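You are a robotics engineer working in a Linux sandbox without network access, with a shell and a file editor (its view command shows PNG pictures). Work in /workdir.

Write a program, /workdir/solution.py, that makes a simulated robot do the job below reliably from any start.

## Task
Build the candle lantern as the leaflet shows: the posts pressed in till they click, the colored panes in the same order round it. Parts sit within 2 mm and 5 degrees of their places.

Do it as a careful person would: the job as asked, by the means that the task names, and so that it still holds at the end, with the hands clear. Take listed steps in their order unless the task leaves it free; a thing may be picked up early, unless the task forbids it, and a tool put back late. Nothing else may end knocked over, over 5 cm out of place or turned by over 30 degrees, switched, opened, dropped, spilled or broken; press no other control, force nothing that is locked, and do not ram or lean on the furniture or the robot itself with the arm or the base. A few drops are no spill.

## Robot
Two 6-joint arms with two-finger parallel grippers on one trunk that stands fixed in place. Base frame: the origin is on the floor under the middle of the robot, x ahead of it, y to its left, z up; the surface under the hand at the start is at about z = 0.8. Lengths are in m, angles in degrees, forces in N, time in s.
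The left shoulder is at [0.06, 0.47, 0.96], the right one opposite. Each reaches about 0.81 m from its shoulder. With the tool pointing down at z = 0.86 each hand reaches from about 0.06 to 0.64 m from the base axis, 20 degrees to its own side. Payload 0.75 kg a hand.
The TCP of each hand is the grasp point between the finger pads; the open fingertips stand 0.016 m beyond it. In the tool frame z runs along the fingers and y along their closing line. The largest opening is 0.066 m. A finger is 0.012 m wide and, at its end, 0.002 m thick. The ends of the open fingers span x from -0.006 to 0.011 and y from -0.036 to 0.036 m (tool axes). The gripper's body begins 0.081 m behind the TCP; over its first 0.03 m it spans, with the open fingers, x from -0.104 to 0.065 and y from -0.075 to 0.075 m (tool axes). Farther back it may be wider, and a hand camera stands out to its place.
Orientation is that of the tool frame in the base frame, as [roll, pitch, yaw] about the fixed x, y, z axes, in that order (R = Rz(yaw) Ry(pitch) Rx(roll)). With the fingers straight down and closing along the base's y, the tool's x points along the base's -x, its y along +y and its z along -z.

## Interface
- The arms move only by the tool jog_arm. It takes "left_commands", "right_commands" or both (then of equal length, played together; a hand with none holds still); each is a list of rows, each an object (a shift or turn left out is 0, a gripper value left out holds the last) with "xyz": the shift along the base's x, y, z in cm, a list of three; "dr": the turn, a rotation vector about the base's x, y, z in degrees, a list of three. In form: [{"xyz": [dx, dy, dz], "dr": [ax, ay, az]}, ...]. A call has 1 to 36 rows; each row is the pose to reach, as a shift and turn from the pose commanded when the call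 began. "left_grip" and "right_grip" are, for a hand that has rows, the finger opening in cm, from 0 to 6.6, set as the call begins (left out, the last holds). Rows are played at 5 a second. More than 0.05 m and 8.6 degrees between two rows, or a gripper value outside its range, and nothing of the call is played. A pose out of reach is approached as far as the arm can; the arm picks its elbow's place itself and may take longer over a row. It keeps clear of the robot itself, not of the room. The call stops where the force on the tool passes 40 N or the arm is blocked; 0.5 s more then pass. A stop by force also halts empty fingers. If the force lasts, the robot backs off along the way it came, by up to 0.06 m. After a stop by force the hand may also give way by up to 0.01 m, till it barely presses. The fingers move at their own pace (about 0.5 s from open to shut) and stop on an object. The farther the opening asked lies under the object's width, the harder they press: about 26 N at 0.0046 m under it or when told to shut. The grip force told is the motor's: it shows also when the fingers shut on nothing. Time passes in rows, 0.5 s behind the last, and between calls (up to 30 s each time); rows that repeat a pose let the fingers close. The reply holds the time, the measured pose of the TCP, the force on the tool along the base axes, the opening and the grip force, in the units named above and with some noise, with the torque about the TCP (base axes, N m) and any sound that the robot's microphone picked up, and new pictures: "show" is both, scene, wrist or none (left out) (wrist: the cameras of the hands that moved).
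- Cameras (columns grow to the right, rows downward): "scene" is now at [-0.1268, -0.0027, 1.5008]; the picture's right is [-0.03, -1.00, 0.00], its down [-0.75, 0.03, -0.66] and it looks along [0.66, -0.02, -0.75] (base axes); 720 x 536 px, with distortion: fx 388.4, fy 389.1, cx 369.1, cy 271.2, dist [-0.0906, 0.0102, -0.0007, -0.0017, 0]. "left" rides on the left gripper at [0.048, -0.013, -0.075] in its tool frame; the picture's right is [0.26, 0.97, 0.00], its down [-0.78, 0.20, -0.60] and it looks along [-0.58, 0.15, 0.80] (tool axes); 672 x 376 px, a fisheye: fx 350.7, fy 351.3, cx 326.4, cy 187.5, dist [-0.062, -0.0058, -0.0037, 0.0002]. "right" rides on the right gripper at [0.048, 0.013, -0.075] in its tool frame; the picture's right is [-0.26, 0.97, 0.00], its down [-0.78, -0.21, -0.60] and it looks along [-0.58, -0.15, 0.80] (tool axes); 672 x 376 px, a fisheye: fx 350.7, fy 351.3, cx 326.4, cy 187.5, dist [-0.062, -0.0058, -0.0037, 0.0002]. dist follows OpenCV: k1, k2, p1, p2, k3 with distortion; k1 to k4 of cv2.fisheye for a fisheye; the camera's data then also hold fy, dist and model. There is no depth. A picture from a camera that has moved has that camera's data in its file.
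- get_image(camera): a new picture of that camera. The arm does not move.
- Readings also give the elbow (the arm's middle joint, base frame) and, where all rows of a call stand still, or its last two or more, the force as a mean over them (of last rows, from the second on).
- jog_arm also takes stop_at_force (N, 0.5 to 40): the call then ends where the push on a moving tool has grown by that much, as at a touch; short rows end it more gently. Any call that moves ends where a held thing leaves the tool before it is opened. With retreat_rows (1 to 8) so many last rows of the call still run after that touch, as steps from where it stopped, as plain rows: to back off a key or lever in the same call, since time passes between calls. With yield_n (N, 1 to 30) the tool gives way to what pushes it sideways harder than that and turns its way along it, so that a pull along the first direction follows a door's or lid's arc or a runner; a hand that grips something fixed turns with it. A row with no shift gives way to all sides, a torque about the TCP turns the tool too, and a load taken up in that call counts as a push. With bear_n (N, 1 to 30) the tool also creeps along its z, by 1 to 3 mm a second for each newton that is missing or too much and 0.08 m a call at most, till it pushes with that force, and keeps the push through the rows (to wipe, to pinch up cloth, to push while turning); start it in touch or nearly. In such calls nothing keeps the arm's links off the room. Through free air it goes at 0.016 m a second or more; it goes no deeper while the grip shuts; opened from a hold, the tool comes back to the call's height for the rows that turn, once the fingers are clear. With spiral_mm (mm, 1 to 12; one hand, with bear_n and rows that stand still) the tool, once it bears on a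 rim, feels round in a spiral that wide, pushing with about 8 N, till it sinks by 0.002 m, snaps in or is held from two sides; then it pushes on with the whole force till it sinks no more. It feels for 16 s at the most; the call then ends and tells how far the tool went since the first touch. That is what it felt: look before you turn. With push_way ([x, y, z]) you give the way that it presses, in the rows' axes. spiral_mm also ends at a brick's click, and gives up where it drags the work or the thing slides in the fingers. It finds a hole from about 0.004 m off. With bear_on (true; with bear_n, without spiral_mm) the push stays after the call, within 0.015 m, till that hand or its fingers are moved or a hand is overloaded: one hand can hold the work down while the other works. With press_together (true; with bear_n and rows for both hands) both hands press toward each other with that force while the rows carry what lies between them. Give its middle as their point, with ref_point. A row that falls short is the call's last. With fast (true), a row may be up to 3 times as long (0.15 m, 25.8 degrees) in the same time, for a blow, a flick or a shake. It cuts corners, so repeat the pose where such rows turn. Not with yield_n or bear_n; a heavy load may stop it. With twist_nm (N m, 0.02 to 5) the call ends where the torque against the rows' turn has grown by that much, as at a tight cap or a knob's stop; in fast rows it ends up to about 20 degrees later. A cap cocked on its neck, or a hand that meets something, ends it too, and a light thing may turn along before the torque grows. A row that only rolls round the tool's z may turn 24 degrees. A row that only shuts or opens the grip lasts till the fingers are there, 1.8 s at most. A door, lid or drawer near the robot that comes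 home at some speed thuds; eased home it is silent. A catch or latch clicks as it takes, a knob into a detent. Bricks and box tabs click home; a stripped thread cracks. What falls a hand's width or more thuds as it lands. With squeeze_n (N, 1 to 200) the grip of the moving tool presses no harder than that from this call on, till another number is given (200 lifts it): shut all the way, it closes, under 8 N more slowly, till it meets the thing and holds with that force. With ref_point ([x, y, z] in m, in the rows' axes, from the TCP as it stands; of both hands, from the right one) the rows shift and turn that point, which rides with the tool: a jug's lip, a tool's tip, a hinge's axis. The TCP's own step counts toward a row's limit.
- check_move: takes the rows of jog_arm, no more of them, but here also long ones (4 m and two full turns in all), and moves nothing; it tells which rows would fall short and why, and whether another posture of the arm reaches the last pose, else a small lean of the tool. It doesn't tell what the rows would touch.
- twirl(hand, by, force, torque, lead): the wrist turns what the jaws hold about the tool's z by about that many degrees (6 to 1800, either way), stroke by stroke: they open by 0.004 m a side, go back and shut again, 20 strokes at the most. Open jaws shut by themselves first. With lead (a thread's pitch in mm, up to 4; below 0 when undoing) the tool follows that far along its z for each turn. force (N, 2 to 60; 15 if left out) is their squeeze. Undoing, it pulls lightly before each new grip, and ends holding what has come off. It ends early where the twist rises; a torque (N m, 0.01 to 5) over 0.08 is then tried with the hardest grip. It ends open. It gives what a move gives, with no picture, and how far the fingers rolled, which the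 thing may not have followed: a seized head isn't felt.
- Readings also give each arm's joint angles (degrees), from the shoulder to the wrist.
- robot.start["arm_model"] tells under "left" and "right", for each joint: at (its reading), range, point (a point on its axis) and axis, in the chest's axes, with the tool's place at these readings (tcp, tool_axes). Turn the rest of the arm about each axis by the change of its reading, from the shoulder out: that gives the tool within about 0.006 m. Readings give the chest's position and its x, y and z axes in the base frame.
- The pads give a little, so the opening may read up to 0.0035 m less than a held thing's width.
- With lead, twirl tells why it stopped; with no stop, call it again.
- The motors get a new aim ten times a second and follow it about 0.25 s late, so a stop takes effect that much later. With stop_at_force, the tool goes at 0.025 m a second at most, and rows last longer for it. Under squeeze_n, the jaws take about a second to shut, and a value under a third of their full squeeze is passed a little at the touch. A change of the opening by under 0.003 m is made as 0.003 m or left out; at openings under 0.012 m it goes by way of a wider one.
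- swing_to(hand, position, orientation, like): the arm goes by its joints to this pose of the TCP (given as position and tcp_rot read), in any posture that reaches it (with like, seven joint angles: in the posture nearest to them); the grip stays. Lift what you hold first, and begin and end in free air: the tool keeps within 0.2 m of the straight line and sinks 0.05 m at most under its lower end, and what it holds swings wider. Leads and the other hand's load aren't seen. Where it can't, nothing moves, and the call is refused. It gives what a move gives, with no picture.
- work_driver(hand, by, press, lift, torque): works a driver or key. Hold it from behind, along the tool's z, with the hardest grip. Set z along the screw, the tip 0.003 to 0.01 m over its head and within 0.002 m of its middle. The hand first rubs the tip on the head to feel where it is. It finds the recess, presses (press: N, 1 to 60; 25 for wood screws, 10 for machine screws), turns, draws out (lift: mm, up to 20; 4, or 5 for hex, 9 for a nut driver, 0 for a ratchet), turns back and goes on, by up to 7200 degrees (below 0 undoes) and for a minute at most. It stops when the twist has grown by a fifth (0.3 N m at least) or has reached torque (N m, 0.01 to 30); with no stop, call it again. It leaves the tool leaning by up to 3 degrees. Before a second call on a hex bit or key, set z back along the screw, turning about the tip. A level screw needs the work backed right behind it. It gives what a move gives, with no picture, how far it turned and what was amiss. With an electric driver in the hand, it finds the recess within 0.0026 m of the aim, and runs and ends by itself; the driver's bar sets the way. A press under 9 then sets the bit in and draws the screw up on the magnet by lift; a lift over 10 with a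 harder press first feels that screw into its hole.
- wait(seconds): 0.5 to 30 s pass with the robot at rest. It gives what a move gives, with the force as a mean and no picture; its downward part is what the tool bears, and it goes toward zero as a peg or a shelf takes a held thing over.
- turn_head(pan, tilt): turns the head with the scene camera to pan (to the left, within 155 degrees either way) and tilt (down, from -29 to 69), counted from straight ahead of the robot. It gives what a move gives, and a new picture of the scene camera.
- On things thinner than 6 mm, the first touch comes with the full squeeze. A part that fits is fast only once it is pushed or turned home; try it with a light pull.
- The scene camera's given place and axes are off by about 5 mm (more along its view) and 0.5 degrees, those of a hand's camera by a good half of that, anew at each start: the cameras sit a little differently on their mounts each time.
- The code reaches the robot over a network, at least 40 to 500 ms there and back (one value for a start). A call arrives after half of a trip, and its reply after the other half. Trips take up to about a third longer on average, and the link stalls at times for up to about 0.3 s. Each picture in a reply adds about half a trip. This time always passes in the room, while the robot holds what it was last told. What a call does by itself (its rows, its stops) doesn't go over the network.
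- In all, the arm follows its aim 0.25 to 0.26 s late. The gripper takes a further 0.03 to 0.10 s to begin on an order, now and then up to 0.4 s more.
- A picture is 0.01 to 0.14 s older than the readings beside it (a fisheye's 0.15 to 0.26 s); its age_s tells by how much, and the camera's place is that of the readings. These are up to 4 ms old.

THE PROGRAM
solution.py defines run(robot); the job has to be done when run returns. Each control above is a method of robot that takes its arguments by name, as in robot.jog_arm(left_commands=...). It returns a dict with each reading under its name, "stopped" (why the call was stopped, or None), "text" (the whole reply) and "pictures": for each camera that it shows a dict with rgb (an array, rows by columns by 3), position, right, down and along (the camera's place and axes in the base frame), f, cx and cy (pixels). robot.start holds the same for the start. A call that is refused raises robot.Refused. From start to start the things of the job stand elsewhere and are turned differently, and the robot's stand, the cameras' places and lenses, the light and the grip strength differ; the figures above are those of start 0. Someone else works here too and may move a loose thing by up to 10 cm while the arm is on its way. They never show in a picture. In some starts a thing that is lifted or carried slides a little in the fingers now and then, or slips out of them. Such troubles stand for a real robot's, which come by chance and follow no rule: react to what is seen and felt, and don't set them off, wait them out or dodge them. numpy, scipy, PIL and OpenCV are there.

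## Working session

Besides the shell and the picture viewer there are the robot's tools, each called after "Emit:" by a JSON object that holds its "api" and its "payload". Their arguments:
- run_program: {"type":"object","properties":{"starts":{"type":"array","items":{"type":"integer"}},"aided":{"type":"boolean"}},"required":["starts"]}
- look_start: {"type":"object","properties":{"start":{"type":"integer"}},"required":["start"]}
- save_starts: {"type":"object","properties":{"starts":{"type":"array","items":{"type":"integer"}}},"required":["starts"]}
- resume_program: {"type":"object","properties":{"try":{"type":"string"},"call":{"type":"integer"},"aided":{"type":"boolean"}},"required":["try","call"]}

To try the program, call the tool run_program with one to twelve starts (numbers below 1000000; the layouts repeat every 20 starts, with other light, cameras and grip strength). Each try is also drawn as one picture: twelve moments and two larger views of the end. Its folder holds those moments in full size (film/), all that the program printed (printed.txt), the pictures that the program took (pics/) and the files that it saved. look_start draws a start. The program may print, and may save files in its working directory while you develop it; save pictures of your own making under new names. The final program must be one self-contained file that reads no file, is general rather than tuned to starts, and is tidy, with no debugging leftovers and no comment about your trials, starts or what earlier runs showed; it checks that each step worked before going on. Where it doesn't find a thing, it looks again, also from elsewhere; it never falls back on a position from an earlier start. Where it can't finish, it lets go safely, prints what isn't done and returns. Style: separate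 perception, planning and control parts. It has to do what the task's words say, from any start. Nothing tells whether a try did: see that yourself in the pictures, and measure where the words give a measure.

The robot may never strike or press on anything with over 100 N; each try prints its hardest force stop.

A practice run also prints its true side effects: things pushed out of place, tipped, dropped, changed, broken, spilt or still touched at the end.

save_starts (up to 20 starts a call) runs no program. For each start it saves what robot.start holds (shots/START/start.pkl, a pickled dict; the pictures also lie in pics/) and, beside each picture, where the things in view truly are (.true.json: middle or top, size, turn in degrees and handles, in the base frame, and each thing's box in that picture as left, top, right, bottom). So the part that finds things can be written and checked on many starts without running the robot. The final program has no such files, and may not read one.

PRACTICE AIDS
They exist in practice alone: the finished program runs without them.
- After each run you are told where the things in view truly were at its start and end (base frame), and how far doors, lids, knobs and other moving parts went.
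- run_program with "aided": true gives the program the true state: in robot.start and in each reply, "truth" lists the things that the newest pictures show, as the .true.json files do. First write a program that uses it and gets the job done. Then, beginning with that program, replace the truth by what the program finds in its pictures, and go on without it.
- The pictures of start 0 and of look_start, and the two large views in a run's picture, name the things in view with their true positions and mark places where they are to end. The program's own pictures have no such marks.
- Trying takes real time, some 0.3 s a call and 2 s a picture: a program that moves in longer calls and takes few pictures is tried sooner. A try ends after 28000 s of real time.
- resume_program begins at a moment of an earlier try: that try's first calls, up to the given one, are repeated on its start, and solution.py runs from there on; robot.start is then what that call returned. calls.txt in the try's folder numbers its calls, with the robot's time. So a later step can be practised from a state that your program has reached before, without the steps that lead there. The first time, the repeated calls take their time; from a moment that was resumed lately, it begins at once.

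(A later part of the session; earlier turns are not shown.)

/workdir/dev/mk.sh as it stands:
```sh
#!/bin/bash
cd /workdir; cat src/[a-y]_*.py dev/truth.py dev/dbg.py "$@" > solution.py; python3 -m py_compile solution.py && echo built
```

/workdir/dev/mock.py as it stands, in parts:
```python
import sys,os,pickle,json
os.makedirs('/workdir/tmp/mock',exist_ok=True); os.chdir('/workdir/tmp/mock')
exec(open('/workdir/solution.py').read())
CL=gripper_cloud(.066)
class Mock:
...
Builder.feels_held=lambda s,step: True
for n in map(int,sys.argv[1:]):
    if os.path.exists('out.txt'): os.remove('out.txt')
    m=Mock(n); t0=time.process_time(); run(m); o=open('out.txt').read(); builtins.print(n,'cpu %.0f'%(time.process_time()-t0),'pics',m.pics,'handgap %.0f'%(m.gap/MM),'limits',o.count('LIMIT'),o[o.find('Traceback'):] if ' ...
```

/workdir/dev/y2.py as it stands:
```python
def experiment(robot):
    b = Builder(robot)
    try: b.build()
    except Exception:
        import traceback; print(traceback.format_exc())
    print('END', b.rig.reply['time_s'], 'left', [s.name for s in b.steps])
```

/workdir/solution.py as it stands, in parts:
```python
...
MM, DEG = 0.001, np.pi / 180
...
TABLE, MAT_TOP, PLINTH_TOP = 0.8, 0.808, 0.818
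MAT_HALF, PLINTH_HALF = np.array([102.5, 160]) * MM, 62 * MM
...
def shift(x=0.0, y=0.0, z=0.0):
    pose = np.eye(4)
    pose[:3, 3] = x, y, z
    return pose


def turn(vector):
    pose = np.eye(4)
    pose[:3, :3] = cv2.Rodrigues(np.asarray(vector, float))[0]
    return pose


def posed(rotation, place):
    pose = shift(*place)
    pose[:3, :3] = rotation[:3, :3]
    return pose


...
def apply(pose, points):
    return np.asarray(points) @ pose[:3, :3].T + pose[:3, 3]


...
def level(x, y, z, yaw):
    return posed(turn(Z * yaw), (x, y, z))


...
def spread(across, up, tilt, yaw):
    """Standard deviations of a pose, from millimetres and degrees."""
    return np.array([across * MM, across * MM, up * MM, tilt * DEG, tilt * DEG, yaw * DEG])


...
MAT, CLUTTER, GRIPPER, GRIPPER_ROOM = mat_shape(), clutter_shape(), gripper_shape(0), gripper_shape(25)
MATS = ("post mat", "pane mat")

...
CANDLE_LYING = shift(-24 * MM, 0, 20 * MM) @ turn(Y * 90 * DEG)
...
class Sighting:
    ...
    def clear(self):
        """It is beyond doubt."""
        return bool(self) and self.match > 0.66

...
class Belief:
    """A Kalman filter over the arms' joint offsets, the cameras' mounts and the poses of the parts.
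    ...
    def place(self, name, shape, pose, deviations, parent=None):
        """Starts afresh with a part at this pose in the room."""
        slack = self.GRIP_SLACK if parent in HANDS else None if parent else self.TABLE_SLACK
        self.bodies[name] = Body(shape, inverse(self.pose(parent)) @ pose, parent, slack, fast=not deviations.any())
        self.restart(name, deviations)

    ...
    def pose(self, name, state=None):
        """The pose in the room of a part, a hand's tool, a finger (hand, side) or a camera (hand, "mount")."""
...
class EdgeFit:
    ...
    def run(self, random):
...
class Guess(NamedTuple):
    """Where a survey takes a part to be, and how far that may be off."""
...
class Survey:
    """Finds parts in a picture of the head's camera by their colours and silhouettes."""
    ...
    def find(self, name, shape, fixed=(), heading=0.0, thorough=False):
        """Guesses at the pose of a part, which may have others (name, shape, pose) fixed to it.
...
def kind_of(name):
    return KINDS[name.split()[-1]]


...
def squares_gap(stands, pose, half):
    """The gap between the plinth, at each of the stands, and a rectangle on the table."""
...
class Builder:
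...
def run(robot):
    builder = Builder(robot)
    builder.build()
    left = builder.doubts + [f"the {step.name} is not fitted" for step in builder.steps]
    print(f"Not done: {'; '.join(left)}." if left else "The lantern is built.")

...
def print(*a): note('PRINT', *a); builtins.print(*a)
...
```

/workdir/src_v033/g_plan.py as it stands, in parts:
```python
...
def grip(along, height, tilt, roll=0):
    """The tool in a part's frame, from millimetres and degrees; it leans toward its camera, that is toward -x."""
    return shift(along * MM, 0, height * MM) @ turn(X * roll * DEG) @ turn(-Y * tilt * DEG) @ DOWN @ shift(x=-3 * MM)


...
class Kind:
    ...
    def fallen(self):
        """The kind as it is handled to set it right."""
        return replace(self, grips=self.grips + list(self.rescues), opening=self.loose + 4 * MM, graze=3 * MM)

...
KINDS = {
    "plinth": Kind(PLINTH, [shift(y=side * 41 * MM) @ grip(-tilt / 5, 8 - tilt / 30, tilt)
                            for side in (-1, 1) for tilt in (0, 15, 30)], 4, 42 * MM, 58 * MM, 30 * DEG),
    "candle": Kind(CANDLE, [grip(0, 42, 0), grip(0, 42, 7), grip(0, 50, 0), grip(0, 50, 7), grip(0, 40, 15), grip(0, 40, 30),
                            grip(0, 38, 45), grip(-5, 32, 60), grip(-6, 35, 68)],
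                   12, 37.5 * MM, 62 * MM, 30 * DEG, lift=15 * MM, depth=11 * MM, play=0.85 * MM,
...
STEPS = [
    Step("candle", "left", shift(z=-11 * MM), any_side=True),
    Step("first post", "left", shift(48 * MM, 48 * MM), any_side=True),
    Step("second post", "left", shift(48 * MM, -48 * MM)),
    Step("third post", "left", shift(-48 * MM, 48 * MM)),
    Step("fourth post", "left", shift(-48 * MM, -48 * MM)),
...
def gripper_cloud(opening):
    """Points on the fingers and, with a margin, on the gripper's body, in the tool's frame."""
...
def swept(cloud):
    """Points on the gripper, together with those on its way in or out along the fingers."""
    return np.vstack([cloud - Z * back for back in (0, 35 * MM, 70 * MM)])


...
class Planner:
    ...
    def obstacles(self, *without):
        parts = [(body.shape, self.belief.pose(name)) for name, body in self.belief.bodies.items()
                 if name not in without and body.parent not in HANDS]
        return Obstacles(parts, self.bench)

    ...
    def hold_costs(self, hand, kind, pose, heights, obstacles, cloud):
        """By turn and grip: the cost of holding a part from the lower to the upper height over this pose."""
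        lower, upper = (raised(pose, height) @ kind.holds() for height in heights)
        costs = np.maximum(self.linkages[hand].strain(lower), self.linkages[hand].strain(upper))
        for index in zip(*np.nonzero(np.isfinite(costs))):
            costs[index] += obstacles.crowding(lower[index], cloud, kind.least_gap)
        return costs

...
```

```bash
cd /workdir && cat > dev/mock2.py <<'EOF'
"""mock runs on made-up layouts (planner only): python3 dev/mock2.py SOLUTION SEED..."""
import sys, os
source, seeds = sys.argv[1], [int(a) for a in sys.argv[2:]]
text = open('/workdir/dev/mock.py').read()
text = text.replace("'/workdir/solution.py'", repr(source)).replace('/workdir/tmp/mock', '/workdir/tmp/mock%d' % os.getpid())
exec(text[:text.index('for n in map(int')])
def layout(seed):
    r = np.random.default_rng(seed); u = r.uniform
    x = u(.355, .535); y = u(.205, .44); yaw = u(-3, 3) * DEG
    posts = level(x, y, MAT_TOP, yaw + u(-2, 2) * DEG)
    panes = level(x + u(-.025, .028), y - u(.55, .625), MAT_TOP, yaw + u(-3, 3) * DEG)
    things = {'post mat': posts, 'pane mat': panes}
    for n, p in zip(('first', 'second', 'third', 'fourth'), Survey.RACKS['post'][1]): things[n + ' post'] = posts @ shift(*p)
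    for n, p in zip(('yellow', 'blue', 'green', 'pink'), Survey.RACKS['pane'][1]): things[n + ' pane'] = panes @ shift(*p) @ turn(Z * 90 * DEG)
    while True:
        plinth = level(x + u(-.045, .042), (posts[1, 3] + panes[1, 3]) / 2 + u(-.035, .045), PLINTH_TOP, u(-np.pi / 4, np.pi / 4))
        if min(squares_gap(plinth[None], m, MAT_HALF)[0] for m in (posts, panes)) > .005: break
    for _ in range(1000):
        top = level(panes[0, 3] + u(-.08, .045), panes[1, 3] + u(.065, .135), MAT_TOP, u(-np.pi, np.pi))
        if squares_gap(plinth[None], top, np.array([.062, .062]))[0] > .008 and squares_gap(top[None], panes @ shift(y=-.065), np.array([.09, .05]))[0] > .003: break
    while True:
        cx, cy = u(-.118, .148), u(-.176, .176)
        lying = u() < .15
        if abs(cx - .055) > .036 + .012 * lying or abs(cy) > .155:
            z = MAT_TOP if abs(cx) < .1025 and abs(cy) < .16 else TABLE
            candle = posed(np.eye(4), (*apply(posts, (cx, cy, 0))[:2], z)) @ (turn(Z * u(0, 7)) @ CANDLE_LYING if lying else shift())
            if squares_gap(plinth[None], level(*candle[:3, 3], 0), np.array([.025, .025]))[0] > .01: break
    things.update(plinth=plinth, top=top, candle=candle)
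    return things, 'mat %.0f %.0f candle %.0f %.0f %s' % (x / MM, y / MM, cx / MM, cy / MM, 'lying' * lying)
class Flat:
    def __init__(s, mats): s.floors = [(m, MAT_HALF) for m in mats]
    resting = Survey.resting
def survey(self):
    if not self.surveys:
        for n, T in THINGS.items(): self.belief.place(n, MAT if n in MATS else kind_of(n).shape, T, spread(2, 1, 1, 1))
    for n, T in THINGS.items():
        if n not in self.belief.bodies: self.belief.place(n, kind_of(n).shape, T, spread(2, 1, 1, 1))
    self.guesses = {n: [Guess(self.belief.pose(n), spread(2, 1, 1, 1))] for n in THINGS}
    self.surveys.append(Flat([THINGS[m] for m in MATS])); self.oriented.clear()
Builder.survey = survey
Belief.tell_ends = lambda *a: True
Builder.fell_into_place = lambda *a: False
for seed in seeds:
    if os.path.exists('out.txt'): os.remove('out.txt')
    THINGS, tag = layout(seed)
    m = Mock(0); t0 = time.process_time(); run(m); o = open('out.txt').read()
    open('/workdir/tmp/mock_out/%d.txt' % seed, 'w').write(o)
    prints = [l[6:] for l in o.splitlines() if l.startswith('PRINT')]
    builtins.print(seed, tag, 'cpu %.0f' % (time.process_time() - t0), 'gap %.0f' % (getattr(m, 'gap', 1) / MM), 'lim', o.count('LIMIT'), 'strokes', o.count('stroke '), 'rests', o.count('\nrest '),
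                   o[o.find('Traceback'):] if 'Traceback' in o else ' | '.join(dict.fromkeys(prints)), flush=True)
EOF
mkdir -p tmp/mock_out; dev/mk.sh dev/y2.py; cp solution.py tmp/sol_y2.py; cp final_v029.py solution.py
export OMP_NUM_THREADS=1 OPENBLAS_NUM_THREADS=1
(timeout 550 python3 dev/mock2.py /workdir/tmp/sol_y2.py $(seq 0 11) > tmp/m2a.txt 2>&1 &) ; timeout 550 python3 dev/mock2.py /workdir/tmp/sol_y2.py $(seq 12 23) > tmp/m2b.txt 2>&1; cat tmp/m2a.txt tmp/m2b.txt
```

```text
built
END 856.0000000000364 left []
0 mat 470 268 candle 112 15  cpu 42 gap 18 lim 0 strokes 3 rests 0 END 856.0000000000364 left []
END 839.5000000000323 left []
1 mat 447 428 candle 92 -69  cpu 31 gap 38 lim 0 strokes 2 rests 0 END 839.5000000000323 left []
END 820.9000000000323 left []
2 mat 402 275 candle 139 64  cpu 35 gap 40 lim 0 strokes 2 rests 0 END 820.9000000000323 left []
END 737.7000000000202 left []
3 mat 370 261 candle -42 52  cpu 39 gap 40 lim 0 strokes 1 rests 0 END 737.7000000000202 left []
END 974.300000000055 left []
4 mat 525 325 candle 92 170  cpu 34 gap 40 lim 0 strokes 3 rests 0 END 974.300000000055 left []
END 879.4000000000385 left []
5 mat 500 395 candle 141 140  cpu 35 gap 40 lim 0 strokes 4 rests 0 END 879.4000000000385 left []
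END 928.6000000000487 left []
6 mat 452 286 candle 142 115  cpu 38 gap 40 lim 0 strokes 2 rests 0 END 928.6000000000487 left []
END 846.8000000000336 left []
7 mat 468 416 candle 0 2  cpu 37 gap 40 lim 0 strokes 3 rests 0 END 846.8000000000336 left []
END 832.300000000032 left []
8 mat 414 437 candle -66 110  cpu 40 gap 40 lim 0 strokes 2 rests 0 END 832.300000000032 left []
END 932.9000000000473 left []
9 mat 512 272 candle 103 170  cpu 44 gap 40 lim 0 strokes 5 rests 0 END 932.9000000000473 left []
END 925.5000000000451 left []
10 mat 527 254 candle -79 86 lying cpu 45 gap 40 lim 0 strokes 4 rests 1 END 925.5000000000451 left []
END 761.500000000022 left []
11 mat 378 322 candle -45 -127  cpu 33 gap 40 lim 0 strokes 1 rests 0 END 761.500000000022 left []
END 835.800000000033 left []
12 mat 400 427 candle 7 150  cpu 46 gap 40 lim 0 strokes 2 rests 0 END 835.800000000033 left []
END 847.6000000000339 left []
13 mat 511 406 candle -1 112  cpu 26 gap 40 lim 0 strokes 2 rests 0 END 847.6000000000339 left []
END 834.2000000000315 left []
14 mat 505 290 candle -57 53  cpu 31 gap 39 lim 0 strokes 3 rests 0 END 834.2000000000315 left []
END 860.8000000000386 left []
15 mat 480 397 candle 132 -170  cpu 29 gap 40 lim 0 strokes 4 rests 0 END 860.8000000000386 left []
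END 816.6000000000296 left []
16 mat 457 306 candle -44 160  cpu 33 gap 40 lim 0 strokes 2 rests 0 END 816.6000000000296 left []
While fitting the candle: the candle is out of reach.
While fitting the candle: the candle is out of reach.
While fitting the candle: the candle is out of reach.
While fitting the candle: the candle is out of reach.
While fitting the candle: the candle is out of reach.
END 130.60000000000085 left ['candle', 'first post', 'second post', 'third post', 'fourth post', 'pink pane', 'blue pane', 'green pane', 'yellow pane', 'top']
17 mat 507 243 candle 147 117 lying cpu 64 gap 40 lim 0 strokes 0 rests 0 While fitting the candle: the candle is out of reach. | END 130.60000000000085 left ['candle', 'first post', 'second post', 'third post', 'fourth post', 'pink pane', 'blue pane', 'green pane', 'yellow pane', 'top']
While fitting the candle: the candle is out of reach.
While fitting the candle: the candle is out of reach.
While fitting the candle: the candle is out of reach.
While fitting the candle: the candle is out of reach.
While fitting the candle: the candle is out of reach.
END 125.90000000000096 left ['candle', 'first post', 'second post', 'third post', 'fourth post', 'pink pane', 'blue pane', 'green pane', 'yellow pane', 'top']
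18 mat 427 374 candle 118 158 lying cpu 83 gap 40 lim 0 strokes 0 rests 0 While fitting the candle: the candle is out of reach. | END 125.90000000000096 left ['candle', 'first post', 'second post', 'third post', 'fourth post', 'pink pane', 'blue pane', 'green pane', 'yellow pane', 'top']
END 792.3000000000266 left []
19 mat 431 423 candle -3 -20  cpu 28 gap 40 lim 0 strokes 2 rests 0 END 792.3000000000266 left []
END 778.800000000025 left []
20 mat 405 313 candle -98 -157  cpu 34 gap 40 lim 0 strokes 2 rests 0 END 778.800000000025 left []
END 852.0000000000327 left []
21 mat 496 347 candle -62 125  cpu 35 gap 40 lim 0 strokes 2 rests 0 END 852.0000000000327 left []
END 876.4000000000432 left []
22 mat 421 252 candle -30 -100  cpu 43 gap 40 lim 0 strokes 2 rests 0 END 876.4000000000432 left []
END 838.900000000031 left []
23 mat 480 356 candle 3 -70  cpu 39 gap 40 lim 0 strokes 2 rests 0 END 838.900000000031 left []
```

```bash
cd /workdir && cat > dev/reach.py <<'EOF'
"""which lying/standing candles can be taken"""
import sys, os
text = open('/workdir/dev/mock2.py').read()
sys.argv = ['x', '/workdir/tmp/sol_y2.py'] + sys.argv[1:]
variant = sys.argv.pop()
exec(text[:text.index('for seed in seeds')])
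K = KINDS['candle']
if variant == 'b':
    K.rescues = tuple(grip(-4 * s, 26, t * s) for s in (1, -1) for t in (90, 110)) + (grip(0, 10, 135), grip(0, 10, -135), grip(5, 32, -60))
if variant == 'c':
    K.rescues = tuple(grip(-a * s, h, t * s) for s in (1, -1) for a, h, t in ((4, 26, 90), (4, 26, 110), (0, 10, 135), (5, 32, 60), (9, 26, 90)))
if variant == 'd':
    K.rescues = tuple(grip(-a * s, h, t * s, r) for s in (1, -1) for a, h, t in ((4, 26, 90), (4, 26, 110), (0, 10, 135), (5, 32, 60), (9, 26, 90)) for r in (0,))
    K.symmetry = 24
r = np.random.default_rng(1); bad = 0; N = 120
for k in range(N):
    THINGS, tag = layout(k)
    mat = THINGS['post mat']
    while True:
        cx, cy = r.uniform(-.16, .16), r.uniform(-.21, .21)
        out = max(abs(cx) - .1025, abs(cy) - .16)
        if .022 < out < .05: break
    yaw = np.arctan2(cy * (abs(cy) > .16), cx * (abs(cx) > .1025)) + r.normal(0, 25) * DEG
    THINGS['candle'] = posed(turn(Z * yaw), (*apply(mat, (cx, cy, 0))[:2], TABLE)) @ CANDLE_LYING
    if squares_gap(THINGS['plinth'][None], level(*THINGS['candle'][:3, 3], 0), np.array([.03, .03]))[0] < .005: continue
    b = Builder(Mock(0)); b.survey(); step = STEPS[0]
    rests = [(None, 0)]
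    kind = step.kind.fallen(); p = b.planner
    picks = p.hold_costs(step.hand, kind, b.belief.pose('candle'), (kind.graze, kind.lift), p.obstacles('candle'), swept(gripper_cloud(kind.opening)))
    if not np.isfinite(picks.min()):
        bad += 1; builtins.print(k, 'mat', (mat[:2, 3] / MM).round(), 'candle %.0f %.0f yaw %.0f' % (cx / MM, cy / MM, yaw / DEG))
builtins.print(variant, 'bad', bad, 'of', N)
EOF
export OMP_NUM_THREADS=1 OPENBLAS_NUM_THREADS=1
(python3 dev/reach.py a > tmp/ra.txt 2>&1; python3 dev/reach.py c > tmp/rc.txt 2>&1 ) & python3 dev/reach.py b > tmp/rb.txt 2>&1;  python3 dev/reach.py d > tmp/rd.txt 2>&1; wait; cat tmp/ra.txt; tail -n1 tmp/rb.txt tmp/rc.txt; cat tmp/rd.txt
```

```text
10 mat [527. 254.] candle 106 -184 yaw -43
17 mat [507. 243.] candle 141 -125 yaw 49
21 mat [496. 347.] candle 148 17 yaw -7
23 mat [480. 356.] candle 145 -145 yaw 1
26 mat [443. 260.] candle 140 -201 yaw -90
40 mat [486. 368.] candle 108 -187 yaw -56
41 mat [527. 385.] candle 143 63 yaw 36
56 mat [486. 209.] candle 118 -189 yaw -88
60 mat [413. 211.] candle 129 -169 yaw -53
66 mat [521. 368.] candle 131 107 yaw 28
69 mat [459. 329.] candle 133 55 yaw -49
71 mat [401. 329.] candle -149 113 yaw 144
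72 mat [506. 207.] candle 139 38 yaw -1
76 mat [500. 437.] candle 139 -142 yaw -10
79 mat [521. 222.] candle 143 128 yaw 16
87 mat [458. 389.] candle -146 135 yaw 194
98 mat [525. 405.] candle 151 -207 yaw -71
110 mat [522. 325.] candle 135 118 yaw -13
117 mat [513. 242.] candle 138 50 yaw -12
a bad 19 of 120
==> tmp/rb.txt <==
b bad 17 of 120

==> tmp/rc.txt <==
c bad 12 of 120
10 mat [527. 254.] candle 106 -184 yaw -43
17 mat [507. 243.] candle 141 -125 yaw 49
41 mat [527. 385.] candle 143 63 yaw 36
56 mat [486. 209.] candle 118 -189 yaw -88
60 mat [413. 211.] candle 129 -169 yaw -53
66 mat [521. 368.] candle 131 107 yaw 28
72 mat [506. 207.] candle 139 38 yaw -1
76 mat [500. 437.] candle 139 -142 yaw -10
110 mat [522. 325.] candle 135 118 yaw -13
117 mat [513. 242.] candle 138 50 yaw -12
d bad 10 of 120
```

```bash
cd /workdir && for f in src/[a-y]_*.py; do awk -v f=$f 'length > 120 && $0 !~ /^ *(note|status)\(/ {print f":"NR": "length; print}' $f; done; python3 -c "import numpy; print(numpy.__version__, numpy.linalg.LinAlgError.__mro__)"; python3 -m pyflakes --version; python3 -m pycodestyle --version
```

```text
src/a_geometry.py:230: 122
        shape.edges = self.edges + [np.c_[apply(pose, edge[:, :3]), edge[:, 3:] @ pose[:3, :3].T] for edge in other.edges]
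src/a_geometry.py:231: 125
        shape.solids = self.solids + [Solid(*np.sort(apply(pose, [solid.low, solid.high]), axis=0), solid.axis, solid.colour)
src/c_belief.py:329: 121
            moved = np.einsum("kij,nj->kni", Rotation.from_rotvec(steps[:, 3:]).as_matrix(), points) + steps[:, None, :3]
src/d_survey.py:98: 127
            return sorted((match for match in candidates if within(frame, half + 0.02, match[1])), key=lambda match: -match[0])
src/d_survey.py:102: 130
            if self.picture.shows(self.pixels(place) - self.MARGIN) and self.match(patches, place, attitudes[0], reach)[0] > 0.15:
src/d_survey.py:106: 124
                       ranked(self.match(patches, place, turn(Z * step * sense) @ attitude, 3) for sense in (0, -1, 1))[:1]]
src/d_survey.py:138: 121
            "plinth": [(0.4, turned(level(0, 0, 18 * MM, heading - 37.5 * DEG), 90, 15), bench, spread(3, 0.5, 0.2, 2))],
src/g_plan.py:66: 125
    "candle": Kind(CANDLE, [grip(0, 42, 0), grip(0, 42, 7), grip(0, 50, 0), grip(0, 50, 7), grip(0, 40, 15), grip(0, 40, 30),
src/g_plan.py:72: 121
                 4, 16 * MM, 42 * MM, 9 * DEG, lift=25 * MM, depth=10 * MM, foot=-10 * MM, half=4.5 * MM, play=0.35 * MM,
src/g_plan.py:77: 121
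                 2, 3 * MM, 24 * MM, 28 * DEG, lift=25 * MM, depth=100 * MM, half=43 * MM, play=0.7 * MM, glide=20 * MM),
src/g_plan.py:164: 124
    along_plinth = np.abs(np.einsum("ni,nij->nj", centres, axes)) - PLINTH_HALF - np.einsum("i,nij->nj", half, np.abs(axes))
src/g_plan.py:192: 129
        return max(apply(self.belief.pose(name), kind_of(name).shape.cloud())[:, 2].max() for name in ["plinth", *self.seated()])
src/g_plan.py:243: 124
        costs = picks + self.hold_costs(step.hand, kind, self.lantern @ step.seat, (kind.glide, kind.depth + self.HEADROOM),
src/g_plan.py:331: 121
        """Tool poses that lead up, across and down to the goal, no higher than it takes, and the gap that they leave."""
src/g_plan.py:360: 122
        for yaw, tilt, distance in itertools.product(range(-80, 81, 20), range(0, 51, 10), (0.23, 0.27, 0.31, 0.35, 0.4)):
src/g_plan.py:369: 124
            if np.isfinite(cost) and points[:, 2].min() > self.SAFE_HEIGHT and obstacles.clearance(points) > self.ROUTE_GAP:
src/g_plan.py:423: 126
            self.quarter = quarters[self.merits(self.stand_costs(steps, self.belief.pose("plinth") @ quarters, 0.1)).argmax()]
src/g_plan.py:433: 122
        turns = wrap(np.arctan2(stands[:, 1, 0], stands[:, 0, 0]) - yaw_of(now), (90 if steps[0].any_side else 360) * DEG)
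src/g_plan.py:434: 123
        effort = self.SLIDE_COST + np.abs(turns) / (90 * DEG) + np.linalg.norm(stands[:, :2, 3] - now[:2, 3], axis=1) / 0.1
src/m_arm.py:154: 121
        """Gives the arm a command that is known exactly, which after a stop it is not, by a swing to where it stands."""
src/m_arm.py:222: 123
        self.arm.play(self.commands([height + 10 * MM] * 2, -1, 1.0) + self.commands(height + 10 * MM * shares, 1, shares))
src/p_job.py:47: 127
            arm.move(self.planner.within_reach(hand, arm.tool @ shift(z=-back), arm.tool[:3, 3]), stride=14 * MM, grip=opening)
src/p_job.py:59: 128
        found["plinth"] = survey.find_lantern([(name, bodies[name].shape, bodies[name].pose) for name in self.planner.seated()],
src/p_job.py:97: 125
        self.belief.place(name, kind_of(name).shape, shift(*error) @ guess.pose, np.hypot(guess.deviations, self.RACK_ERROR))
src/p_job.py:188: 127
        self.belief.place(name, kind.shape, arm.tool @ self.planner.as_gripped(step.hand, name, hold), self.IN_HAND, step.hand)
src/p_job.py:358: 121
        """Tells whether the part, supposed to be seated, is truly seen there; from then on it rides with the lantern."""
src/p_job.py:396: 129
        self.reach_for(hand, name, hold, ["plinth"] + [name] * (name not in self.belief.pieces("plinth")), kind_of(name).opening)
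2.3.5 (<class 'numpy.linalg.LinAlgError'>, <class 'ValueError'>, <class 'Exception'>, <class 'BaseException'>, <class 'object'>)
python3.13: No module named pyflakes
python3.13: No module named pycodestyle
```

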